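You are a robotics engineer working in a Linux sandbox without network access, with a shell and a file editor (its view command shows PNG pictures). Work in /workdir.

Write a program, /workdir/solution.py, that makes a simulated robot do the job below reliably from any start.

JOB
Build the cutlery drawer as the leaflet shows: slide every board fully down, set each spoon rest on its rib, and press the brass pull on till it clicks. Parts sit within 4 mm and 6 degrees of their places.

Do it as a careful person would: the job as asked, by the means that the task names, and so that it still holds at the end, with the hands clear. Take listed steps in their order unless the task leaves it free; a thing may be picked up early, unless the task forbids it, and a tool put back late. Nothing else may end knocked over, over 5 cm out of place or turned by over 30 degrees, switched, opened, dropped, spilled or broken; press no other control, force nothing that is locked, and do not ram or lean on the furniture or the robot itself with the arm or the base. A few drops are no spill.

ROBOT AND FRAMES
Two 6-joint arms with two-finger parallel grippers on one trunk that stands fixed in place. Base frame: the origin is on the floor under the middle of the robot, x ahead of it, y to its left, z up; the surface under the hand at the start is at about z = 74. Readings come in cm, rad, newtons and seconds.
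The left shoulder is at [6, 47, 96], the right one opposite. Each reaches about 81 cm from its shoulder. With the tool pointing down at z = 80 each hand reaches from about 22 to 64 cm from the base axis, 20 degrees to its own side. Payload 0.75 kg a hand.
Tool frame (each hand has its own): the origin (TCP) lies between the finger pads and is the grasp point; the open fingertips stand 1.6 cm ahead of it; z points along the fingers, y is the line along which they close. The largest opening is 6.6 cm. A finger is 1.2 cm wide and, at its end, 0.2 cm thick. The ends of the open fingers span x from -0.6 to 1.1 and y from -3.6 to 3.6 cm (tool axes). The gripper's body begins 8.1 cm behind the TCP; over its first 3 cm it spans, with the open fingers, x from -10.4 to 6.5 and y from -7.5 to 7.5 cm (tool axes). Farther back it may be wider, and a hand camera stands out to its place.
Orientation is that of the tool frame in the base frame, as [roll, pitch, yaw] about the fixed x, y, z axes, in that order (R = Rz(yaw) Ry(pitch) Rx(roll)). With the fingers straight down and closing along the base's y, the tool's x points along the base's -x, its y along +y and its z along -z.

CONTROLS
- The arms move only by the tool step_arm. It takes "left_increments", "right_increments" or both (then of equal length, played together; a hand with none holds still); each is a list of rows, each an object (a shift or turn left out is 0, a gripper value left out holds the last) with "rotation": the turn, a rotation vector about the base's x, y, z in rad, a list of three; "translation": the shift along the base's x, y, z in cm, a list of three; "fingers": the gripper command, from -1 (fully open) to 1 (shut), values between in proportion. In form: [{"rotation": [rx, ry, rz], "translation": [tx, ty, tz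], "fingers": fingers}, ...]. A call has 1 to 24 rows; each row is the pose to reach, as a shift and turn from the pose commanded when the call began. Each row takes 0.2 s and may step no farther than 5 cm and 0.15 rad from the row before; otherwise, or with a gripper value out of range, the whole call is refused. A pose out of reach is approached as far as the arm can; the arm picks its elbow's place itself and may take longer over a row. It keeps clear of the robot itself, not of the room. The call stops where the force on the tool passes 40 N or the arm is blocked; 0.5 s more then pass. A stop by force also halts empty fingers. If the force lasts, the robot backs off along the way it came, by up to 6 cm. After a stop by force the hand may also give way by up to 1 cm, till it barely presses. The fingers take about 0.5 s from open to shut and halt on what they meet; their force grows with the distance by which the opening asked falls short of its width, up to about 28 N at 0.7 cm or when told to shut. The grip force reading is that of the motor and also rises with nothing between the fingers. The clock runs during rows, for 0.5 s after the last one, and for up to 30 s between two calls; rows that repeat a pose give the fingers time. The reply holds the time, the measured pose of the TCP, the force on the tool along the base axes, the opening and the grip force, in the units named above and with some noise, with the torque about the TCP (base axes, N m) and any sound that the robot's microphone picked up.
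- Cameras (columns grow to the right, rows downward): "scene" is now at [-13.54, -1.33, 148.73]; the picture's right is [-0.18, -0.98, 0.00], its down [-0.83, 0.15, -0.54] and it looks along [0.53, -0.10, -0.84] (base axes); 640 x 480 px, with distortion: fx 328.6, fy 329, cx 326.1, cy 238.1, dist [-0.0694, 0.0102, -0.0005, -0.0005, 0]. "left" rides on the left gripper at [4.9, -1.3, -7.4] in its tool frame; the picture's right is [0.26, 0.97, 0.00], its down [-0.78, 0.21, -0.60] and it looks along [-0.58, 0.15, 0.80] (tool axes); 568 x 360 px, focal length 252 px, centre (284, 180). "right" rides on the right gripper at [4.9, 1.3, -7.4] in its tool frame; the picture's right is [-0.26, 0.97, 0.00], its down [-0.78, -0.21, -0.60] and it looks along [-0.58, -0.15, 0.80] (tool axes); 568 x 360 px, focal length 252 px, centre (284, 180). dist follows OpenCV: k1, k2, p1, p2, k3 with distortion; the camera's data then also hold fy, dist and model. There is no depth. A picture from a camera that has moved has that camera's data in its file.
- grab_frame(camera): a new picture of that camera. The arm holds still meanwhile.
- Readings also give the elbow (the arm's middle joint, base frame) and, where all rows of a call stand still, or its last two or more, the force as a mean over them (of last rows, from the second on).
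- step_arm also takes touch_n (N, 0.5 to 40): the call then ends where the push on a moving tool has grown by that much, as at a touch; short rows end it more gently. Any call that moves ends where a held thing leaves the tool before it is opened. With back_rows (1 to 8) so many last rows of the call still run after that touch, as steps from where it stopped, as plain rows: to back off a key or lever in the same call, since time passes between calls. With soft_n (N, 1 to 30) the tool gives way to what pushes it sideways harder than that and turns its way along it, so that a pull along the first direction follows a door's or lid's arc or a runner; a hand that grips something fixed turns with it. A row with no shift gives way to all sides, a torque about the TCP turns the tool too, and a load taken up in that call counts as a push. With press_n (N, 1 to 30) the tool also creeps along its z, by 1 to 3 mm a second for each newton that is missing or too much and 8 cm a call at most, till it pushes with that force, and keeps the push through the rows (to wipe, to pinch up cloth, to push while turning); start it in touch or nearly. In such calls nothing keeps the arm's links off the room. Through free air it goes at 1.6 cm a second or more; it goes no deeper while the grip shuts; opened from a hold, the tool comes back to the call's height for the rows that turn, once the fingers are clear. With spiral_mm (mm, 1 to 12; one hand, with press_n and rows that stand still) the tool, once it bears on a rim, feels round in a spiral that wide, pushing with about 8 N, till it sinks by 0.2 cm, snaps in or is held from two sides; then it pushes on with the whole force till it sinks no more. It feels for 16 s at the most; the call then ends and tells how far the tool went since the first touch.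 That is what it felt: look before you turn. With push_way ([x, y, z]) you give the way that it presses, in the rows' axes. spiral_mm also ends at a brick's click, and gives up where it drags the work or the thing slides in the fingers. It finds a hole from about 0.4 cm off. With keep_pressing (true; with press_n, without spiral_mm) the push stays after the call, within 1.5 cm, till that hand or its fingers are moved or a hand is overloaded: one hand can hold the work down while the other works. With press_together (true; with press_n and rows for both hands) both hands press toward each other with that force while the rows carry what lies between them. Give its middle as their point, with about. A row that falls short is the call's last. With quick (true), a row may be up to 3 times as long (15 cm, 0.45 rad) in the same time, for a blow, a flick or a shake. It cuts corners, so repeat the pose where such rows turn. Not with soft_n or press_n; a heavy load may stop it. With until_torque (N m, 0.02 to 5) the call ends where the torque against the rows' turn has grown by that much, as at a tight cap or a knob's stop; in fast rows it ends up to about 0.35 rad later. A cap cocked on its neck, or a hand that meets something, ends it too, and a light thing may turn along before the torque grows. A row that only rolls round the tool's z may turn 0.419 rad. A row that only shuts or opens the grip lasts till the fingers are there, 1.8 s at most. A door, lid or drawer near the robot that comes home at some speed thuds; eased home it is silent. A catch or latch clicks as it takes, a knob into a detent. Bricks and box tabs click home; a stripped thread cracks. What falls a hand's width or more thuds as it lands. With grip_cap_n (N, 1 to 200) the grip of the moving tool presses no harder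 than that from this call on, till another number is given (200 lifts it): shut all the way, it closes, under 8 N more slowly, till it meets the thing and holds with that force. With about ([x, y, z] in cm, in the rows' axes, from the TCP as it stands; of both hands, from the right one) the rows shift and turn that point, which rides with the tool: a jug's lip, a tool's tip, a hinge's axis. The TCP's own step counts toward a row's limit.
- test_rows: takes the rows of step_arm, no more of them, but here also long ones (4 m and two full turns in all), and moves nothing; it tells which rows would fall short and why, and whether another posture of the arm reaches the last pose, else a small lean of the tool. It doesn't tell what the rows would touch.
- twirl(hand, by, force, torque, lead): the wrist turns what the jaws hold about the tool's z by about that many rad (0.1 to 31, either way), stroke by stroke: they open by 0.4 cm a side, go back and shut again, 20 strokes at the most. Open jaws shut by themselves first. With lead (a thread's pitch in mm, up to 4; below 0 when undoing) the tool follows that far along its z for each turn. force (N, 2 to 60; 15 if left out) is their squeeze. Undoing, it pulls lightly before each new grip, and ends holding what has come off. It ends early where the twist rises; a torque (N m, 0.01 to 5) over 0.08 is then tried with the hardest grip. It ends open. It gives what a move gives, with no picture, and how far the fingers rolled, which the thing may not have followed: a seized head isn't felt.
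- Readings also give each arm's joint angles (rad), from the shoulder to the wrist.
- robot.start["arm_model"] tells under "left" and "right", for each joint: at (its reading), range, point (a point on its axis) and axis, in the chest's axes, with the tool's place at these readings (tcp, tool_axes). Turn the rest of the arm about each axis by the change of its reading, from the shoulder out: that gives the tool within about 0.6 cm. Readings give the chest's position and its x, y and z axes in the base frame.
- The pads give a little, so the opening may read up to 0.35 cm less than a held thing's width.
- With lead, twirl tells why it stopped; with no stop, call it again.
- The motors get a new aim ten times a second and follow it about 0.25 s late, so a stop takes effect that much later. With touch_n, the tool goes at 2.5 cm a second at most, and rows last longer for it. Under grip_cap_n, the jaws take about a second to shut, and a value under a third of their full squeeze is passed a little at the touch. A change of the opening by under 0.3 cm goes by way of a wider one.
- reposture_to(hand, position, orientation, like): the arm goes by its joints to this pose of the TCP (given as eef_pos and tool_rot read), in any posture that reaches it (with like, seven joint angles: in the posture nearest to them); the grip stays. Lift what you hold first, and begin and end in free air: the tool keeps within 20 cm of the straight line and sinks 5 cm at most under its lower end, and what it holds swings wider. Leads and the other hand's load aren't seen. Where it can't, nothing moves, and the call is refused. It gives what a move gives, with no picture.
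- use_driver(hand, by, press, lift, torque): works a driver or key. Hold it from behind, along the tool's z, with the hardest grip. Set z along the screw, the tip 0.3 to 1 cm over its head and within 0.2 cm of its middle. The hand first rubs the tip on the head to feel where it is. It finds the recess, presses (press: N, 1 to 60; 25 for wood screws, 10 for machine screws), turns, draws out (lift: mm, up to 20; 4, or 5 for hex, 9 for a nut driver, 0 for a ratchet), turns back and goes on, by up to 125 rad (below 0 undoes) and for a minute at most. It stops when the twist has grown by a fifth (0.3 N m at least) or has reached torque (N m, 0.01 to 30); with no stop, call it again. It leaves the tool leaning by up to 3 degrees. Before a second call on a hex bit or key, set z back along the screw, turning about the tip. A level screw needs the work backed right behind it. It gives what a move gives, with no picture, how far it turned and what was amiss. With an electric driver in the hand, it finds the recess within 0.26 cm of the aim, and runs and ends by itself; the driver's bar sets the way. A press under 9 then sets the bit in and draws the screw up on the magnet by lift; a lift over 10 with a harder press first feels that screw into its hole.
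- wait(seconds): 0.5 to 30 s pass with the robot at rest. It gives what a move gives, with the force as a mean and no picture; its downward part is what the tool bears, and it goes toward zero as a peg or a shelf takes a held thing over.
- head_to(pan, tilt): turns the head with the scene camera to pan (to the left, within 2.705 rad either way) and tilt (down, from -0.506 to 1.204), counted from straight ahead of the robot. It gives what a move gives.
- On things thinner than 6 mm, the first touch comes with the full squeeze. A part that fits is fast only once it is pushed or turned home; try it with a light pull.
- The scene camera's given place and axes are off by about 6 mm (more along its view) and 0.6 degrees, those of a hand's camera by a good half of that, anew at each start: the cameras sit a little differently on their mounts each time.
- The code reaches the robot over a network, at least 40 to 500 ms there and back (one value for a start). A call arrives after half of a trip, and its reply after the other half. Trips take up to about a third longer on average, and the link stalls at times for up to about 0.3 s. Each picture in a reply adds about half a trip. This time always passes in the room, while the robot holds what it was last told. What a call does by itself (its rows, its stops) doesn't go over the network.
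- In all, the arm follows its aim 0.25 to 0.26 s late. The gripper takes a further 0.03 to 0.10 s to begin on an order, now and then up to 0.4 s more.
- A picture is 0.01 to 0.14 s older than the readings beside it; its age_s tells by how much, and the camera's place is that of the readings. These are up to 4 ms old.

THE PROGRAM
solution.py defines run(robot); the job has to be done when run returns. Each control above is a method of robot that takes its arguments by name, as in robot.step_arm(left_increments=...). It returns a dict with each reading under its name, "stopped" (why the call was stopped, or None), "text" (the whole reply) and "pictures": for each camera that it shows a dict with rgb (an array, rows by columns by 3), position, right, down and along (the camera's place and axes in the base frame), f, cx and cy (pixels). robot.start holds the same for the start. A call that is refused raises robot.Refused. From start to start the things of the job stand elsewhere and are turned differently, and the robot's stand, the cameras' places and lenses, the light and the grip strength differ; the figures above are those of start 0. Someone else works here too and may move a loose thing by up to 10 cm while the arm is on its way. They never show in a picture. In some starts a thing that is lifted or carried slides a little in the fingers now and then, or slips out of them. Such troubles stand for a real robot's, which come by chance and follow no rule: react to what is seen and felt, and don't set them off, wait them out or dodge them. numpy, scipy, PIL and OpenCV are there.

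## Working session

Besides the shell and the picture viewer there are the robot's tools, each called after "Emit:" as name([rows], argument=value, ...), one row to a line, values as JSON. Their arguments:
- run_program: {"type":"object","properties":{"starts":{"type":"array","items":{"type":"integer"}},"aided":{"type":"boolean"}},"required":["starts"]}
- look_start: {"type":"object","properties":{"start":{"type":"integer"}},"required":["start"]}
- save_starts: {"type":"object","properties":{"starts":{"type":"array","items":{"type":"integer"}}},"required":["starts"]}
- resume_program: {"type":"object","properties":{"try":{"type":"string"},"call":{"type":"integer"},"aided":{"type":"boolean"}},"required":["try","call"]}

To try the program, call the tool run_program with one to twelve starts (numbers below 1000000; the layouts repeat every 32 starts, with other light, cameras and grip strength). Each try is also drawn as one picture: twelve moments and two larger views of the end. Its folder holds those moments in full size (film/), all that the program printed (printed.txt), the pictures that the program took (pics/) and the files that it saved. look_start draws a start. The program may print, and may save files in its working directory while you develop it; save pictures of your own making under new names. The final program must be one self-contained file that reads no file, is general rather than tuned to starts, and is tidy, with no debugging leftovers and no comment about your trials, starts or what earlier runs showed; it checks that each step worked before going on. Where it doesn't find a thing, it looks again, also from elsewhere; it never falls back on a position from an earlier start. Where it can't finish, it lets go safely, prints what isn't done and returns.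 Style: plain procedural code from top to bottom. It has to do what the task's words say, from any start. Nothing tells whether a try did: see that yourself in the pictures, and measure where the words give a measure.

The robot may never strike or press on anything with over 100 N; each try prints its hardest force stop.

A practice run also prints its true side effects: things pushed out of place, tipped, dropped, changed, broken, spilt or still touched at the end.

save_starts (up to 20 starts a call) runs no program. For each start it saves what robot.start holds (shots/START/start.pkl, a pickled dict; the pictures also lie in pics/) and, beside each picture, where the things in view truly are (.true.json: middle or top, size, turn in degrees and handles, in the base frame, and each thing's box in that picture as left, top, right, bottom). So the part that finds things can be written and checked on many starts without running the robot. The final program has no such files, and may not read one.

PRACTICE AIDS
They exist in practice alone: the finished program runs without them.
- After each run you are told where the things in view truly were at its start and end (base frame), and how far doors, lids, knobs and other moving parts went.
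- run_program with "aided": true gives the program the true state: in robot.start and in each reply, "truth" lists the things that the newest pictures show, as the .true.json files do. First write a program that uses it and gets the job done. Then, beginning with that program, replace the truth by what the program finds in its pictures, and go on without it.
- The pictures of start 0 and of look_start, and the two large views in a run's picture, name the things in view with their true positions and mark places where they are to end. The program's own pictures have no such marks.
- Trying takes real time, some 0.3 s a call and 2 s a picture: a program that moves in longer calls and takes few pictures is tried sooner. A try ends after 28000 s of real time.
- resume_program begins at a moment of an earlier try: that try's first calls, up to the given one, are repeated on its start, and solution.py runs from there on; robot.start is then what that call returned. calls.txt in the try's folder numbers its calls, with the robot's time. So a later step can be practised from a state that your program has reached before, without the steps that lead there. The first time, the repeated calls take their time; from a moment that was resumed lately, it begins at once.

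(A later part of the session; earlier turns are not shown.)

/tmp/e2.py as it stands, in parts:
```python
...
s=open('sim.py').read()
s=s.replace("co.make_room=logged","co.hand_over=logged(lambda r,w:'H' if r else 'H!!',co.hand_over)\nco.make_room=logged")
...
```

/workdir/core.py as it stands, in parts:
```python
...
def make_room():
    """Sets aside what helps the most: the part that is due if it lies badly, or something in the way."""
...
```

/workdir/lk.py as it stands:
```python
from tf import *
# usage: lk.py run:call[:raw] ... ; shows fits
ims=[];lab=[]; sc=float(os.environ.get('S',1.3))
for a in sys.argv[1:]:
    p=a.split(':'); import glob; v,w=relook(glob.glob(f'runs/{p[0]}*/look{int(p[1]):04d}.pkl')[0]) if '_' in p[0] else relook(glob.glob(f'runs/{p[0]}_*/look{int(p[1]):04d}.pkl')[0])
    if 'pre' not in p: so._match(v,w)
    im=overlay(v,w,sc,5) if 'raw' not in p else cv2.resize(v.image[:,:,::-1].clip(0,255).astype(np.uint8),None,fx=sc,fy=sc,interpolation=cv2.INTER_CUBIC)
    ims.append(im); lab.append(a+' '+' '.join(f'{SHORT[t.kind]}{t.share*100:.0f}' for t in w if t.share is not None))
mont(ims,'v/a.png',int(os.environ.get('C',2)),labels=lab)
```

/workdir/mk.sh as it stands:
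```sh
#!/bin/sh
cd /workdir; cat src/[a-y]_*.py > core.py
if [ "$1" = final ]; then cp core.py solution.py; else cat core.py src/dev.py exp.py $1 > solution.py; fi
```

Emit:
run_program(starts=[288,292,290,293,297,314,321,326,263], aided=true)

```text
start 288: the program ran to its end; ended at 1410 s after 584 calls; force stops 0; side effects: cutlery front is still touched; picture: runs/041_start288/film.png
truly, at the start (base frame, cm): drawer shell middle [37.2, -4.5, 77.5], turned 90.0 degrees; grooved end board middle [39.5, 36.5, 77.6], turned -90.0 degrees; grooved end board middle [39.5, 32.5, 77.6], turned -90.0 degrees; long divider middle [39.5, 28.5, 77.0], turned 0.0 degrees; long divider middle [39.5, 24.7, 77.0], turned 0.0 degrees; long divider middle [39.5, 20.9, 77.0], turned 0.0 degrees; cross divider middle [42.5, -30.0, 77.0], turned -90.0 degrees; cross divider middle [42.5, -33.8, 77.0], turned -90.0 degrees; spoon rest middle [51.9, -57.3, 75.3], turned -171.0 degrees; spoon rest middle [67.3, -43.2, 75.3], turned 27.0 degrees; spoon rest middle [62.1, -29.1, 75.3], turned 55.0 degrees; spoon rest middle [27.3, -26.3, 75.3], turned 30.0 degrees; drawer front middle [42.5, -38.5, 78.8], turned -90.0 degrees; edge pull middle [31.3, -48.7, 74.8], turned -25.0 degrees
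truly, at the end (base frame, cm): drawer shell middle [43.8, -7.2, 77.5], turned 139.0 degrees; grooved end board middle [39.5, 36.5, 77.6], turned -90.0 degrees; grooved end board middle [39.5, 32.5, 77.6], turned -90.0 degrees; long divider middle [39.5, 28.5, 77.0], turned 0.0 degrees; long divider middle [39.5, 24.7, 77.0], turned 0.0 degrees; long divider middle [39.5, 20.9, 77.0], turned 0.0 degrees; cross divider middle [41.0, -4.7, 77.3], turned 139.0 degrees; cross divider middle [36.8, -1.1, 77.3], turned 139.0 degrees; spoon rest middle [45.7, -19.5, 76.2], turned -40.0 degrees; spoon rest middle [56.4, -7.1, 76.2], turned 139.0 degrees; spoon rest middle [52.8, -11.2, 76.2], turned 139.0 degrees; spoon rest middle [49.3, -15.4, 76.2], turned 139.0 degrees; drawer front middle [59.2, -44.5, 82.7], turned 105.0 degrees; edge pull middle [31.3, -48.7, 74.8], turned -25.0 degrees

start 292: the program ran to its end; ended at 1705 s after 610 calls; force stops 0; side effects: none; picture: runs/041_start292/film.png
truly, at the start (base frame, cm): drawer shell middle [44.8, -2.1, 77.5], turned -94.0 degrees; grooved end board middle [39.5, 36.5, 77.6], turned -90.0 degrees; grooved end board middle [39.5, 32.5, 77.6], turned -90.0 degrees; long divider middle [39.5, 28.5, 77.0], turned 0.0 degrees; long divider middle [39.5, 24.7, 77.0], turned 0.0 degrees; long divider middle [39.5, 20.9, 77.0], turned 0.0 degrees; cross divider middle [42.5, -30.0, 77.0], turned -90.0 degrees; cross divider middle [42.5, -33.8, 77.0], turned -90.0 degrees; spoon rest middle [35.2, -45.6, 75.3], turned -64.0 degrees; spoon rest middle [64.6, -37.0, 75.3], turned 83.0 degrees; spoon rest middle [34.7, -58.6, 75.3], turned 130.0 degrees; spoon rest middle [52.7, -49.6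, 75.3], turned -45.0 degrees; drawer front middle [42.5, -38.5, 78.8], turned -90.0 degrees; edge pull middle [24.2, -21.4, 74.8], turned -129.0 degrees; drawer leaflet middle [73.8, -3.6, 87.3], turned -99.0 degrees
truly, at the end (base frame, cm): drawer shell middle [43.7, -5.2, 77.5], turned 165.0 degrees; grooved end board middle [39.5, 36.5, 77.6], turned -90.0 degrees; grooved end board middle [39.5, 32.5, 77.6], turned -90.0 degrees; long divider middle [39.5, 28.5, 77.0], turned 0.0 degrees; long divider middle [39.5, 24.7, 77.0], turned 0.0 degrees; long divider middle [39.5, 20.9, 77.0], turned 0.0 degrees; cross divider middle [40.0, -4.3, 77.3], turned 165.0 degrees; cross divider middle [34.6, -3.0, 77.3], turned 166.0 degrees; spoon rest middle [50.8, -15.4, 76.2], turned 165.0 degrees; spoon rest middle [52.1, -10.3, 76.2], turned -14.0 degrees; spoon rest middle [54.8, 0.1, 76.2], turned 165.0 degrees; spoon rest middle [53.4, -5.1, 76.2], turned -14.0 degrees; drawer front middle [53.8, -55.7, 75.1], turned 115.0 degrees; edge pull middle [24.2, -21.4, 74.8], turned -129.0 degrees

start 290: the program ran to its end; ended at 1118 s after 450 calls; force stops 0; side effects: cutlery front is still touched; picture: runs/041_start290/film.png
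truly, at the start (base frame, cm): drawer shell middle [41.5, -4.3, 77.5], turned -92.0 degrees; grooved end board middle [39.5, 36.5, 77.6], turned -90.0 degrees; grooved end board middle [39.5, 32.5, 77.6], turned -90.0 degrees; long divider middle [39.5, 28.5, 77.0], turned 0.0 degrees; long divider middle [39.5, 24.7, 77.0], turned 0.0 degrees; long divider middle [39.5, 20.9, 77.0], turned 0.0 degrees; cross divider middle [42.5, -30.0, 77.0], turned -90.0 degrees; cross divider middle [42.5, -33.8, 77.0], turned -90.0 degrees; spoon rest middle [32.4, -45.0, 75.3], turned 157.0 degrees; spoon rest middle [31.1, -38.4, 75.3], turned 7.0 degrees; spoon rest middle [23.4, -45.0, 75.3], turned 178.0 degrees; spoon rest middle [62.0, -15.0, 75.3], turned -149.0 degrees; drawer front middle [61.8, -36.6, 78.2], turned 173.0 degrees; edge pull middle [52.3, -47.3, 74.8], turned -165.0 degrees
truly, at the end (base frame, cm): drawer shell middle [34.2, -5.9, 77.5], turned -87.0 degrees; grooved end board middle [39.5, 36.5, 77.6], turned -90.0 degrees; grooved end board middle [39.5, 32.5, 77.6], turned -90.0 degrees; long divider middle [39.5, 28.5, 77.0], turned 0.0 degrees; long divider middle [39.5, 24.7, 77.0], turned 0.0 degrees; long divider middle [39.5, 20.9, 77.0], turned 0.0 degrees; cross divider middle [34.4, -9.7, 77.3], turned -87.0 degrees; cross divider middle [34.7, -15.1, 77.3], turned -87.0 degrees; spoon rest middle [30.9, 3.4, 76.2], turned -87.0 degrees; spoon rest middle [25.6, 3.1, 76.2], turned -87.0 degrees; spoon rest middle [36.6, 3.7, 76.2], turned 93.0 degrees; spoon rest middle [41.9, 4.0, 76.2], turned 94.0 degrees; drawer front middle [56.7, -34.2, 82.8], turned 177.0 degrees; edge pull middle [51.6, -47.3, 74.7], turned -170.0 degrees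; drawer leaflet middle [77.0, -14.3, 87.3], turned -87.0 degrees

start 293: the program ran to its end; ended at 1538 s after 617 calls; force stops 0; side effects: none; picture: runs/041_start293/film.png
truly, at the start (base frame, cm): drawer shell middle [47.0, -2.7, 77.5], turned -88.0 degrees; grooved end board middle [39.5, 36.5, 77.6], turned -90.0 degrees; grooved end board middle [39.5, 32.5, 77.6], turned -90.0 degrees; long divider middle [39.5, 28.5, 77.0], turned 0.0 degrees; long divider middle [39.5, 24.7, 77.0], turned 0.0 degrees; long divider middle [39.5, 20.9, 77.0], turned 0.0 degrees; cross divider middle [42.5, -30.0, 77.0], turned -90.0 degrees; cross divider middle [42.5, -33.8, 77.0], turned -90.0 degrees; spoon rest middle [28.8, -42.3, 75.3], turned 178.0 degrees; spoon rest middle [40.8, -45.5, 75.3], turned -9.0 degrees; spoon rest middle [47.0, -59.2, 75.3], turned -96.0 degrees; spoon rest middle [47.0, -43.7, 75.3], turned 28.0 degrees; drawer front middle [56.5, -43.1, 78.2], turned -179.0 degrees; edge pull middle [24.5, -16.2, 74.8], turned 169.0 degrees; drawer leaflet middle [73.8, -9.4, 87.3], turned -94.0 degrees
truly, at the end (base frame, cm): drawer shell middle [40.6, -5.8, 77.5], turned -29.0 degrees; grooved end board middle [39.5, 36.5, 77.6], turned -90.0 degrees; grooved end board middle [39.5, 32.5, 77.6], turned -90.0 degrees; long divider middle [39.5, 28.5, 77.0], turned 0.0 degrees; long divider middle [39.5, 24.7, 77.0], turned 0.0 degrees; long divider middle [39.5, 20.9, 77.0], turned 0.0 degrees; cross divider middle [48.8, -10.3, 77.3], turned -29.0 degrees; cross divider middle [43.9, -7.7, 77.3], turned -29.0 degrees; spoon rest middle [28.4, -8.4, 76.2], turned -29.0 degrees; spoon rest middle [30.9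, -3.9, 76.2], turned -29.0 degrees; spoon rest middle [36.3, 5.9, 76.2], turned -29.0 degrees; spoon rest middle [33.6, 1.1, 76.2], turned 151.0 degrees; drawer front middle [62.2, -58.7, 75.1], turned 91.0 degrees; edge pull middle [24.5, -16.2, 74.8], turned 169.0 degrees

start 297: the program ran to its end; ended at 1617 s after 650 calls; force stops 1, the hardest at 44 N; side effects: cutlery front is still touched; picture: runs/041_start297/film.png
truly, at the start (base frame, cm): drawer shell middle [42.6, -2.9, 77.5], turned -115.0 degrees; grooved end board middle [39.5, 36.5, 77.6], turned -90.0 degrees; grooved end board middle [39.5, 32.5, 77.6], turned -90.0 degrees; long divider middle [39.5, 28.5, 77.0], turned 0.0 degrees; long divider middle [39.5, 24.7, 77.0], turned 0.0 degrees; long divider middle [39.5, 20.9, 77.0], turned 0.0 degrees; cross divider middle [42.5, -30.0, 77.0], turned -90.0 degrees; cross divider middle [42.5, -33.8, 77.0], turned -90.0 degrees; spoon rest middle [33.0, -55.6, 75.3], turned 45.0 degrees; spoon rest middle [36.1, -46.3, 75.3], turned -84.0 degrees; spoon rest middle [51.0, -43.2, 75.3], turned 70.0 degrees; spoon rest middle [49.1, -55.3, 75.3], turned 57.0 degrees; drawer front middle [42.5, -38.5, 78.8], turned -90.0 degrees; edge pull middle [28.9, -44.3, 74.8], turned 49.0 degrees; drawer leaflet middle [76.0, 1.0, 87.3], turned -95.0 degrees
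truly, at the end (base frame, cm): drawer shell middle [41.0, -9.5, 77.5], turned -21.0 degrees; grooved end board middle [39.5, 36.5, 77.6], turned -90.0 degrees; grooved end board middle [39.5, 32.5, 77.6], turned -90.0 degrees; long divider middle [39.5, 28.5, 77.0], turned 0.0 degrees; long divider middle [39.5, 24.7, 77.0], turned 0.0 degrees; long divider middle [39.5, 20.9, 77.0], turned 0.0 degrees; cross divider middle [44.5, -11.0, 77.3], turned -21.0 degrees; cross divider middle [49.7, -12.8, 77.3], turned -21.0 degrees; spoon rest middle [29.3, -13.7, 76.2], turned -21.0 degrees; spoon rest middle [33.2, -3.5, 76.2], turned -22.0 degrees; spoon rest middle [35.2, 1.5, 76.2], turned 159.0 degrees; spoon rest middle [31.3, -8.6, 76.2], turned -21.0 degrees; drawer front middle [55.6, -45.9, 82.6], turned -56.0 degrees; edge pull middle [28.9, -44.3, 74.8], turned 49.0 degrees

start 314: the program ran to its end; ended at 1223 s after 552 calls; force stops 0; side effects: none; picture: runs/041_start314/film.png
truly, at the start (base frame, cm): drawer shell middle [42.2, 7.0, 77.5], turned 180.0 degrees; grooved end board middle [39.5, 36.5, 77.6], turned -90.0 degrees; grooved end board middle [39.5, 32.5, 77.6], turned -90.0 degrees; long divider middle [39.5, 28.5, 77.0], turned 0.0 degrees; long divider middle [39.5, 24.7, 77.0], turned 0.0 degrees; long divider middle [39.5, 20.9, 77.0], turned 0.0 degrees; cross divider middle [42.5, -30.0, 77.0], turned -90.0 degrees; cross divider middle [42.5, -33.8, 77.0], turned -90.0 degrees; spoon rest middle [26.5, -11.6, 75.3], turned 13.0 degrees; spoon rest middle [37.4, -11.4, 75.3], turned 143.0 degrees; spoon rest middle [28.4, -24.4, 75.3], turned -119.0 degrees; spoon rest middle [66.6, -45.2,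 75.3], turned -71.0 degrees; drawer front middle [60.0, -27.7, 78.2], turned -175.0 degrees; edge pull middle [25.0, -42.4, 74.8], turned -95.0 degrees; drawer leaflet middle [75.9, 5.1, 87.3], turned -92.0 degrees
truly, at the end (base frame, cm): drawer shell middle [34.7, -5.3, 77.5], turned -90.0 degrees; grooved end board middle [39.5, 36.5, 77.6], turned -90.0 degrees; grooved end board middle [39.5, 32.5, 77.6], turned -90.0 degrees; long divider middle [39.5, 28.5, 77.0], turned 0.0 degrees; long divider middle [39.5, 24.7, 77.0], turned 0.0 degrees; long divider middle [39.5, 20.9, 77.0], turned 0.0 degrees; cross divider middle [34.7, -14.7, 77.3], turned -90.0 degrees; cross divider middle [34.6, -9.1, 77.3], turned -90.0 degrees; spoon rest middle [37.9, 4.1, 76.2], turned 90.0 degrees; spoon rest middle [26.5, 4.1, 76.2], turned 90.0 degrees; spoon rest middle [43.0, 4.1, 76.2], turned 90.0 degrees; spoon rest middle [31.9, 4.1, 76.2], turned -90.0 degrees; drawer front middle [54.3, -28.6, 75.1], turned -172.0 degrees; edge pull middle [34.6, -52.3, 74.8], turned 150.0 degrees

start 321: the program ran to its end; ended at 1485 s after 573 calls; force stops 0; side effects: cutlery front is still touched; picture: runs/041_start321/film.png
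truly, at the start (base frame, cm): drawer shell middle [40.8, 1.0, 77.5], turned 92.0 degrees; grooved end board middle [39.5, 36.5, 77.6], turned -90.0 degrees; grooved end board middle [39.5, 32.5, 77.6], turned -90.0 degrees; long divider middle [39.5, 28.5, 77.0], turned 0.0 degrees; long divider middle [39.5, 24.7, 77.0], turned 0.0 degrees; long divider middle [39.5, 20.9, 77.0], turned 0.0 degrees; cross divider middle [42.5, -30.0, 77.0], turned -90.0 degrees; cross divider middle [42.5, -33.8, 77.0], turned -90.0 degrees; spoon rest middle [63.7, -34.6, 75.3], turned 120.0 degrees; spoon rest middle [57.9, -48.1, 75.3], turned 152.0 degrees; spoon rest middle [23.0, -39.0, 75.3], turned -40.0 degrees; spoon rest middle [39.0, -48.1, 75.3], turned -171.0 degrees; drawer front middle [42.5, -38.5, 78.8], turned -90.0 degrees; edge pull middle [51.3, -21.2, 74.8], turned -1.0 degrees; drawer leaflet middle [73.7, -7.1, 87.3], turned -94.0 degrees
truly, at the end (base frame, cm): drawer shell middle [43.8, -7.3, 77.5], turned 151.0 degrees; grooved end board middle [39.5, 36.5, 77.6], turned -90.0 degrees; grooved end board middle [39.5, 32.5, 77.6], turned -90.0 degrees; long divider middle [39.5, 28.5, 77.0], turned 0.0 degrees; long divider middle [39.5, 24.7, 77.0], turned 0.0 degrees; long divider middle [39.5, 20.9, 77.0], turned 0.0 degrees; cross divider middle [40.5, -5.4, 77.3], turned 151.0 degrees; cross divider middle [35.7, -2.8, 77.3], turned -29.0 degrees; spoon rest middle [50.8, -14.1, 76.2], turned 151.0 degrees; spoon rest middle [56.0, -4.6, 76.2], turned 151.0 degrees; spoon rest middle [48.2, -18.9, 76.2], turned -29.0 degrees; spoon rest middle [53.4, -9.4, 76.2], turned -28.0 degrees; drawer front middle [38.9, -55.4, 83.0], turned 66.0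 degrees; edge pull middle [53.9, -49.9, 74.7], turned -45.0 degrees

start 326: the program ran to its end; ended at 1406 s after 589 calls; force stops 0; side effects: cutlery front is still touched; picture: runs/041_start326/film.png
truly, at the start (base frame, cm): drawer shell middle [40.8, 2.2, 77.5], turned -172.0 degrees; grooved end board middle [39.5, 36.5, 77.6], turned -90.0 degrees; grooved end board middle [39.5, 32.5, 77.6], turned -90.0 degrees; long divider middle [39.5, 28.5, 77.0], turned 0.0 degrees; long divider middle [39.5, 24.7, 77.0], turned 0.0 degrees; long divider middle [39.5, 20.9, 77.0], turned 0.0 degrees; cross divider middle [42.5, -30.0, 77.0], turned -90.0 degrees; cross divider middle [42.5, -33.8, 77.0], turned -90.0 degrees; spoon rest middle [52.1, -44.0, 75.3], turned -125.0 degrees; spoon rest middle [30.8, -17.5, 75.3], turned -114.0 degrees; spoon rest middle [43.3, -51.7, 75.3], turned -172.0 degrees; spoon rest middle [62.6, -42.0, 75.3], turned -134.0 degrees; drawer front middle [42.5, -38.5, 78.8], turned -90.0 degrees; edge pull middle [47.5, -21.6, 74.8], turned 104.0 degrees
truly, at the end (base frame, cm): drawer shell middle [46.8, -1.2, 77.5], turned 176.0 degrees; grooved end board middle [39.5, 36.5, 77.6], turned -90.0 degrees; grooved end board middle [39.5, 32.5, 77.6], turned -90.0 degrees; long divider middle [39.5, 28.5, 77.0], turned 0.0 degrees; long divider middle [39.5, 24.7, 77.0], turned 0.0 degrees; long divider middle [39.5, 20.9, 77.0], turned 0.0 degrees; cross divider middle [43.1, -0.9, 77.3], turned 176.0 degrees; cross divider middle [37.5, -0.5, 77.3], turned -4.0 degrees; spoon rest middle [56.9, 6.3, 76.2], turned 176.0 degrees; spoon rest middle [55.6, -10.1, 76.2], turned -4.0 degrees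; spoon rest middle [56.4, 1.0, 76.2], turned 176.0 degrees; spoon rest middle [56.0, -4.7, 76.2], turned -4.0 degrees; drawer front middle [55.4, -54.3, 82.5], turned -43.0 degrees; edge pull middle [47.5, -21.6, 74.8], turned 104.0 degrees

start 263: the program ran to its end; ended at 1652 s after 728 calls; force stops 0; side effects: cutlery front is still touched; picture: runs/041_start263/film.png
truly, at the start (base frame, cm): drawer shell middle [34.8, -0.8, 77.5], turned -100.0 degrees; grooved end board middle [39.5, 36.5, 77.6], turned -90.0 degrees; grooved end board middle [39.5, 32.5, 77.6], turned -90.0 degrees; long divider middle [39.5, 28.5, 77.0], turned 0.0 degrees; long divider middle [39.5, 24.7, 77.0], turned 0.0 degrees; long divider middle [39.5, 20.9, 77.0], turned 0.0 degrees; cross divider middle [42.5, -30.0, 77.0], turned -90.0 degrees; cross divider middle [42.5, -33.8, 77.0], turned -90.0 degrees; spoon rest middle [35.1, -56.5, 75.3], turned -173.0 degrees; spoon rest middle [55.3, -47.6, 75.3], turned -76.0 degrees; spoon rest middle [29.9, -49.9, 75.3], turned -121.0 degrees; spoon rest middle [48.2, -47.6, 75.3], turned 18.0 degrees; drawer front middle [42.5, -38.5, 78.8], turned -90.0 degrees; edge pull middle [29.2, -24.7, 74.8], turned -26.0 degrees; drawer leaflet middle [76.0, -2.7, 87.3], turned -88.0 degrees
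truly, at the end (base frame, cm): drawer shell middle [43.4, -6.7, 77.5], turned 171.0 degrees; grooved end board middle [39.5, 36.5, 77.6], turned -90.0 degrees; grooved end board middle [39.5, 32.5, 77.6], turned -90.0 degrees; long divider middle [39.5, 28.5, 77.0], turned 0.0 degrees; long divider middle [39.5, 24.7, 77.0], turned 0.0 degrees; long divider middle [39.5, 20.9, 77.0], turned 0.0 degrees; cross divider middle [39.6, -6.2, 77.3], turned 171.0 degrees; cross divider middle [34.1, -5.3, 77.3], turned -9.0 degrees; spoon rest middle [54.0, -0.4, 76.2], turned -9.0 degrees; spoon rest middle [51.3, -16.3, 76.2], turned -9.0 degrees; spoon rest middle [53.1, -5.8, 76.2], turned -10.0 degrees; spoon rest middle [52.2, -11.2, 76.2], turned 170.0 degrees; drawer front middle [54.1, -52.1, 78.2], turned -22.0 degrees; edge pull middle [29.2, -24.7, 74.8], turned -26.0 degrees
```

```bash
cd /workdir; cat > fl.sh <<'E'
#!/bin/sh
# front recovery log
for d in "$@"; do echo "== $d"; sed -n '/GOT front 0/,$p' runs/$d/log.txt | grep -E "GOT|PART|DROP|shut|taken|GAVE|CRASH|STOP|make_room.*False|hunt|CHECKPOINT k" | sed 's/  */ /g; s/ front//; s/PART stock //; s/\[ /[/g; s/ \]/]/g; s/CHECKPOINT //; s/ real.*//; s/ True True true/ ok/; s/(\|)//g; s/ cpu.*//' | awk '{ if ($2 ~ /^k[0-9]/) printf " %s@%s", $2,$4; else if ($2=="shut") printf "\n   shut %s %s %s %s sk%s",$3,$5,$6,$7,$9; else if ($2=="taken") printf " taken %s",$3; else if ($2=="GOT") printf "\nGOT %s",$3; else if ($2=="DROP") printf " DROP %s",$3; else { $1=""; printf "\n %s",$0 } }'; echo; done
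E
chmod +x fl.sh; ./fl.sh 041_start288 041_start292 041_start290 041_start293 041_start297
```

```text
== 041_start288

GOT 0 DROP 0
  est [42.4 -35.5 76.4] up [-0. -1. -0.04] top 88 ok [42.9, -35.2, 76.4], 90 k1@390
   shut 1.45 [-3. 0. 0.6] sk16 taken True
  est [52.2 -51.7 75.] up [0. -1. -0.] top -83 ok [52.9, -51.4, 75.1], 90 k2@419
   shut 1.48 [3. 0. 8.9] sk24 taken True
  est [56.4 -48. 78.2] up [0. -0. 1.] top -40 ok [57.1, -47.6, 78.2], 0 k3@443
   shut 1.47 [0. 0. 7.2] sk0 taken True
GOT 1 DROP 1
  est [55.6 -44.3 74.9] up [-0.01 1. -0.07] top 106 ok [56.2, -43.9, 75.1], 90 k4@464
  make_room -> False
  est [55.7 -44.5 75.] up [-0. 1. -0.07] top 106 ok [56.3, -43.9, 75.1], 90 k5@479
  STOP None ['right hand out of reach, approached as far as the arm can: row 5 row 5: joint 2 at its end 1 is at the shoulder; short by 0.7 cm and 0.0 rad']
  make_room -> False
  est [55.5 -44. 75.] up [-0. 1. 0.] top 105 ok [56.1, -43.5, 75.1], 90 k6@499
  est [57.3 -48.8 75.] up [-0. 1. -0.01] top 104 ok [57.9, -48.3, 75.1], 90 k7@523
  est [58.5 -54.3 78.5] up [-0.01 0.18 0.98] top 105 ok [58.8, -53.4, 78.2], 0 k8@542
  est [58.2 -54. 78.2] up [0. 0. 1.] top 47 ok [58.8, -53.4, 78.2], 0 k9@555
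   shut 1.45 [0. 0. 7.2] sk0 taken True
GOT 2 DROP 2
  est [58.8 -44.9 78.2] up [-0. 0. 1.] top -177 ok [59.3, -44.4, 78.2], 0 k10@575
   shut 1.44 [0. 0. 7.2] sk0 taken True
GOT 3
== 041_start292

GOT 0 DROP 0
  est [42. -35.3 76.6] up [-0.01 -1. -0.] top 89 ok [42.4, -35.5, 76.4], 90 k1@460
   shut 2.29 [-3. 0. 7.8] sk38 taken True
  est [51.5 -51.6 78.2] up [-0. -0. 1.] top -121 ok [51.9, -51.9, 78.2], 0 k2@483
   shut 1.46 [0. 0. 7.2] sk0 taken True
GOT 1 DROP 1
  est [49.5 -47.2 75.1] up [0. 1. 0.01] top 115 ok [49.9, -47.5, 75.1], 90 k3@504
  est [50.9 -50.8 74.8] up [-0.02 1. -0.06] top 118 ok [51.4, -51.0, 75.1], 90 k4@530
  make_room -> False
  est [51.2 -50.8 75.1] up [0.01 1. -0.01] top 118 ok [51.5, -50.9, 75.1], 90 k5@548
  make_room -> False
  est [51.1 -50.7 75.1] up [-0.01 1. 0.02] top 118 ok [51.5, -50.9, 75.1], 90 k6@566
  est [52.9 -54.2 75.2] up [0. 1. 0.01] top 120 ok [53.2, -54.4, 75.1], 90 k7@590
  STOP stopped in row 13 right hand: the held thing left the tool; the commanded pose is now the measured one []
  make_room -> False
  est [53.6 -55.6 74.9] up [0. 1. 0.02] top 115 ok [53.8, -55.7, 75.1], 90 k8@610
  GAVE UP
== 041_start290

GOT 0
  STOP None ['right hand out of reach, approached as far as the arm can: row 12 row 12: joint 2 at its end 1 is at the shoulder; short by 1.1 cm and 0.052 rad']
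  STOP None ['right hand out of reach, approached as far as the arm can: row 1 row 1: joint 2 at its end 1 is at the shoulder; short by 1.9 cm and 0.07 rad'] DROP 0
GOT 1 DROP 1
  est [60.8 -35. 78.2] up [0. -0. 1.] top 42 ok [60.0, -35.1, 78.2], 0 k1@418
   shut 1.46 [0. 0. 7.2] sk0 taken True
GOT 2 DROP 2
  est [57.4 -33.6 78.1] up [-0.01 -0.01 1.] top -60 ok [57.1, -34.1, 78.2], 0 k2@440
   shut 1.43 [0. 0. 7.2] sk0 taken True
GOT 3
== 041_start293

GOT 0
  STOP None ['right hand out of reach, approached as far as the arm can: row 3 row 3: joint 2 at its end 1 is at the shoulder; short by 2.1 cm and 0.14 rad'] DROP 0
  est [54.5 -43.8 75.1] up [0. -1. 0.01] top -3 ok [54.4, -43.6, 75.1], 90 k1@396
   shut 1.49 [0. 0. -0.5] sk24 taken True
  est [56.2 -52.8 75.1] up [-0. -1. 0.01] top -96 ok [56.3, -52.5, 75.1], 90 k2@426
   shut 1.45 [0. 0. 7.8] sk24 taken True
  est [55.9 -54.5 78.2] up [0. -0. 1.] top -84 ok [56.0, -54.2, 78.2], 0 k3@453
  est [56. -54.5 78.2] up [0. 0.01 1.] top 95 ok [56.0, -54.2, 78.2], 0 k4@465
   shut 1.45 [3. 0. 7.1] sk0 taken True
GOT 1 DROP 1
  est [55.6 -49.4 74.9] up [-0. 1. -0.03] top 95 ok [55.8, -49.0, 75.1], 90 k5@486
  make_room -> False
  est [63.5 -45.9 75.] up [-0. 1. 0.02] top 95 ok [63.4, -45.5, 75.1], 90 k6@499
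  STOP stopped in row 10 right hand: the held thing left the tool; the commanded pose is now the measured one []
  est [62.7 -49.4 75.2] up [-0. 1. -0.01] top 93 ok [63.0, -48.9, 75.1], 90 k7@526
  est [62.7 -53. 74.8] up [-0.01 1. 0.03] top 91 ok [62.8, -52.8, 75.1], 90 k8@553
  est [62.1 -54.1 75.1] up [-0. 1. -0.01] top 90 ok [62.2, -53.7, 75.1], 90 k9@575
  make_room -> False
  est [62.1 -54.2 75.1] up [-0. 1. -0.03] top 90 ok [62.2, -53.7, 75.1], 90 k10@593
  est [62.1 -59.2 74.9] up [-0.01 1. -0.03] top 90 ok [62.2, -58.7, 75.1], 90 k11@617
  GAVE UP
== 041_start297

GOT 0 DROP 0
  est [41.2 -35.4 76.7] up [-0.02 -1. -0.] top 92 ok [41.5, -35.0, 76.6], 90 k1@458
   shut 1.44 [3. 0. 0.6] sk16 taken True
  est [56.7 -51.3 74.8] up [-0.01 -1. 0.05] top -86 ok [57.1, -50.5, 75.1], 90 k2@487
   shut 1.63 [3. 0. 8.9] sk32 taken True
  est [52.9 -50.2 78.2] up [0. 0. 1.] top -80 ok [53.2, -49.6, 78.2], 0 k3@511
  est [52.9 -50.1 78.1] up [0. 0. 1.] top -120 ok [53.2, -49.6, 78.2], 0 k4@523
   shut 1.44 [0. 0. 7.1] sk0 taken True
GOT 1 DROP 1
  est [55.7 -55.8 74.7] up [0.02 1. 0.04] top -62 ok [56.1, -55.1, 75.1], 90 k5@544
  make_room -> False
  est [55.7 -55.7 75.] up [-0. 1. 0.] top -62 ok [56.1, -55.1, 75.1], 90 k6@560
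  STOP stopped in row 7 right hand: the force on the tool passed its limit at 44 N the readings are from after the stop; the commanded pose is now the measured one []
  est [53.3 -50.6 78.2] up [0. 0.07 1.] top -64 ok [53.8, -50.1, 78.2], 0 k7@582
  est [53.5 -50.7 78.1] up [0.01 0. 1.] top -115 ok [53.8, -50.1, 78.2], 0 k8@595
  est [53.5 -50.7 78.2] up [0. 0.01 1.] top -81 ok [53.8, -50.1, 78.2], 0 k9@609
  est [53.4 -50.6 78.1] up [0. 0.01 1.] top -90 ok [53.8, -50.1, 78.2], 0 k10@621
   shut 1.47 [0. 0. 7.1] sk0 taken True
GOT 2 DROP 2
  est [55.4 -46.4 78.1] up [-0. 0. 1.] top -23 ok [55.7, -45.8, 78.2], 0 k11@641
   shut 1.43 [0. 0. 7.1] sk0 taken True
GOT 3
```

```bash
cd /workdir && ./fl.sh 041_start314 041_start321 041_start326 041_start263
```

```text
== 041_start314

GOT 0
  STOP None ['right hand out of reach, approached as far as the arm can: row 5 row 5: joint 2 at its end 1 is at the shoulder; short by 1.0 cm and 0.052 rad']
  STOP None ['right hand out of reach, approached as far as the arm can: row 1 row 1: the arm is stretched; short by 0.0 cm and 0.07 rad']
  STOP None ['right hand out of reach, approached as far as the arm can: row 4 row 4: joint 2 at its end 1 is at the shoulder; short by 1.8 cm and 0.105 rad'] DROP 0
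GOT 1 DROP 1
  est [54.1 -28.8 75.1] up [0. 1. -0.01] top -172 ok [54.3, -28.6, 75.1], 90 k1@502
  est [54.2 -28.8 75.2] up [0.01 1. -0.01] top -172 ok [54.3, -28.6, 75.1], 90 k2@525
  make_room -> False
  est [54.2 -28.8 75.1] up [0. 1. -0.01] top -172 ok [54.3, -28.6, 75.1], 90 k3@547
  make_room -> False
  est [54.2 -28.8 75.1] up [0. 1. -0.01] top -172 ok [54.3, -28.6, 75.1], 90 k4@550
  make_room -> False
  est [54.2 -28.8 75.1] up [0. 1. -0.01] top -172 ok [54.3, -28.6, 75.1], 90 k5@551
  make_room -> False
  est [54.2 -28.8 75.1] up [0. 1. -0.01] top -172 ok [54.3, -28.6, 75.1], 90 k6@552
  GAVE UP
== 041_start321

GOT 0
  STOP None ['right hand out of reach, approached as far as the arm can: row 2 row 2: joint 6 at its end 1 is at the shoulder; short by 0.8 cm and 0.052 rad'] DROP 1
  est [43. -38.4 78.9] up [0. -0. 1.] top 141 ok [42.4, -38.5, 78.8], 0 k1@456
   shut 1.45 [0. 0. 7.2] sk0 taken True
GOT 1 DROP 2
  est [45. -35.6 80.2] up [0. 0.01 1.] top -115 ok [44.4, -35.8, 80.2], 0 k2@480
   shut 1.44 [0. 0. 7.2] sk0 taken True
GOT 2 DROP 0
  est [46.1 -30.8 76.5] up [-0.03 -1. 0.04] top 74 ok [45.6, -31.1, 76.6], 91 k3@507
   shut 1.5 [0. 0. 0.6] sk24 taken True
  est [41.8 -56.4 74.9] up [0.01 -1. 0.05] top 65 ok [41.1, -56.6, 75.1], 90 k4@538
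   shut 1.46 [3. 0. 7.8] sk24 taken True
  est [39.8 -55.5 78.2] up [-0. -0. 1.] top -163 ok [39.0, -55.6, 78.2], 0 k5@564
   shut 1.43 [0. 0. 7.2] sk0 taken True
GOT 3
== 041_start326

GOT 0 DROP 1
  est [40.7 -44. 76.2] up [-0.01 0.94 -0.33] top -95 ok [41.5, -43.3, 76.4], 109 k1@460
   shut 1.52 [3. 0. 0.6] sk16 taken True
  est [40.1 -56. 75.] up [-0. -1. -0.01] top 75 ok [41.2, -55.2, 75.1], 90 k2@488
   shut 1.65 [-3. 0. 8.9] sk32 taken True
  est [55.8 -49.7 78.2] up [0. -0. 1.] top 177 ok [56.6, -48.8, 78.2], 0 k3@511
   shut 1.48 [0. 0. 7.2] sk0 taken True
GOT 1 DROP 2
  est [56.2 -46.2 78.1] up [-0. 0.01 1.] top -39 ok [57.0, -45.3, 78.2], 0 k4@532
   shut 1.48 [0. 0. 7.2] sk0 taken True
GOT 2 DROP 0
  est [52.7 -43.6 75.5] up [-0. -0.97 0.25] top 139 ok [53.4, -42.6, 75.6], 77 k5@558
   shut 2.49 [-3. 0. 7.9] sk24 taken True
  est [54.6 -55.2 78.2] up [-0. 0. 1.] top -37 ok [55.7, -54.4, 78.2], 0 k6@579
   shut 1.47 [0. 0. 7.2] sk0 taken True
GOT 3
== 041_start263

GOT 0 DROP 2
  est [45.3 -28.9 76.4] up [0. -1. 0.02] top 72 ok [44.9, -29.0, 76.5], 90 k1@496
   shut 1.47 [0. 0. 0.6] sk24 taken True
  est [43. -52.6 75.1] up [-0.01 -1. 0.] top 85 ok [42.8, -52.7, 75.1], 90 k2@529
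   shut 1.64 [-3. 0. 8.9] sk32 taken True
  est [53.7 -50.7 78.2] up [0. -0. 1.] top -7 ok [53.6, -50.6, 78.2], 0 k3@560
   shut 1.46 [0. 0. 7.2] sk0 taken True
GOT 1 DROP 0
  est [52.9 -55.5 74.7] up [0. -1. 0.07] top -97 ok [53.0, -55.3, 75.1], 90 k4@587
   shut 1.49 [3. 0. 8.9] sk24 taken True
  est [56.9 -52.2 78.3] up [-0. -0. 1.] top 140 ok [56.6, -51.9, 78.2], 0 k5@618
  est [56.8 -52. 78.4] up [0. -0. 1.] top -178 ok [56.6, -51.9, 78.2], 0 k6@635
  est [56.8 -52. 78.3] up [0. 0. 1.] top -59 ok [56.6, -51.9, 78.2], 0 k7@650
  est [56.8 -51.9 78.4] up [0. -0.01 1.] top -176 ok [56.6, -51.9, 78.2], 0 k8@679
  est [56.8 -51.9 78.3] up [0. -0. 1.] top -155 ok [56.6, -51.9, 78.2], 0 k9@697
  est [56.7 -52.1 78.3] up [-0. -0. 1.] top 156 ok [56.6, -51.9, 78.2], 0 k10@715
   shut 1.45 [0. 0. 7.1] sk0 taken True
GOT 2
  STOP None ['right hand out of reach, approached as far as the arm can: row 8 row 8: joint 2 at its end 1 is at the shoulder; short by 1.8 cm and 0.087 rad']
  STOP None ['right hand out of reach, approached as far as the arm can: row 1 row 1: joint 2 at its end 1 is at the shoulder; short by 0.7 cm and 0.035 rad'] DROP 1
GOT 3
```

```bash
cd /workdir && for d in 292 293; do sed -n '/CHECKPOINT k[35] /,$p' runs/041_start$d/log.txt | grep -v "find \|inspect\|find_again\|better_shell\|empty\|CHECK" | grep -E "look#[0-9]+ right|PART|set_|way_aside|STOP|SOUND" | sed 's/  */ /g; s/ cpu.*//; s/PART stock front.*/-----/; s/[rSCP][0-9]\+ //g; s/ right//' | awk '{$1=""; printf "%s;", $0} /-----/{print ""}' | cut -c1-420; done; grep -B3 -A3 "held thing" runs/041_start293/calls.txt | head
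```

```text
 way_aside pull -> SimpleNamespace; way_aside front -> SimpleNamespace; way_aside front -> SimpleNamespace; look#506 F107; look#509 F104; look#516 F11 REJECT; look#517 F12 REJECT; look#522 F9 REJECT; set_down -> True; set_aside -> True; look#530 REJECT; -----;
 way_aside pull -> SimpleNamespace; way_aside front -> SimpleNamespace; way_aside front -> SimpleNamespace; look#534 F89; look#536 F73; set_aside -> False; look#548 REJECT; -----;
 way_aside pull -> SimpleNamespace; way_aside front -> SimpleNamespace; way_aside front -> SimpleNamespace; look#552 F106; look#554 F102; set_aside -> False; look#566 L90; -----;
 way_aside pull -> SimpleNamespace; way_aside front -> SimpleNamespace; way_aside front -> SimpleNamespace; look#568 F106; look#570 F104; look#576 F14 REJECT; look#577 F14 REJECT; look#582 F14 REJECT; set_down -> True; set_aside -> True; look#590 E95 E51 L96 L40 L100; -----;
 way_aside pull -> SimpleNamespace; way_aside front -> SimpleNamespace; way_aside front -> SimpleNamespace; look#594 F107; look#596 F103; STOP stopped in row 13 (right hand): the held thing left the tool; the commanded pose is now the measured one []; look#602 F76; set_aside -> False; look#610 REJECT; -----;
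 look#455 F89; look#457 F48 REJECT; look#465; -----;
 look#468 F86; look#470 F72; look#474 F51 REJECT; look#486 REJECT; -----;
 way_aside pull -> SimpleNamespace; way_aside front -> SimpleNamespace; way_aside front -> SimpleNamespace; look#490 F31 REJECT; set_aside -> False; look#499 REJECT; -----;
 way_aside pull -> SimpleNamespace; way_aside front -> SimpleNamespace; way_aside front -> SimpleNamespace; look#503 F108; look#506 F107; look#513 F87; look#514 F89; STOP stopped in row 10 (right hand): the held thing left the tool; the commanded pose is now the measured one []; look#519 F9; set_down -> True; set_aside -> True; look#526 REJECT; -----;
 way_aside pull -> SimpleNamespace; way_aside front -> SimpleNamespace; way_aside front -> SimpleNamespace; look#530 F108; look#532 F108; look#537 F20 REJECT; look#538 F19 REJECT; look#543 F8; set_down -> True; set_aside -> True; look#550 REJECT; look#553; -----;
 way_aside pull -> SimpleNamespace; way_aside front -> SimpleNamespace; way_aside front -> SimpleNamespace; look#555 F109; look#557 F105; look#562 F85; look#563 F85; look#568 F6; set_down -> True; set_aside -> True; look#575 REJECT; -----;
 way_aside pull -> SimpleNamespace; way_aside front -> SimpleNamespace; way_aside front -> SimpleNamespace; look#579 F107; look#581 F107; set_aside -> False; look#593 REJECT; -----;
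 way_aside pull -> SimpleNamespace; way_aside front -> SimpleNamespace; way_aside front -> SimpleNamespace; look#595 F100; look#597 F86; look#604 F35 REJECT; look#605 F35 REJECT; look#610 F29 REJECT; set_down -> True; set_aside -> True; look#617 REJECT; -----;
```

```bash
cd /workdir && sed -n '552,562p' runs/041_start292/calls.txt | cut -c1-200; ./mk.sh; rm -f v/a.png; S=1.1 C=2 python lk.py 041_start292:554 041_start292:536 041_start293:581 041_start293:537:raw >/dev/null
```

```text
552 1514.8 s grab_frame
553 1517.7 s step_arm
554 1518.1 s grab_frame
555 1520.5 s step_arm
556 1522.1 s step_arm
557 1523.9 s step_arm
558 1526.5 s step_arm
559 1530.1 s step_arm
560 1533.4 s step_arm
561 1534.8 s reposture_to
562 1535.3 s grab_frame
```

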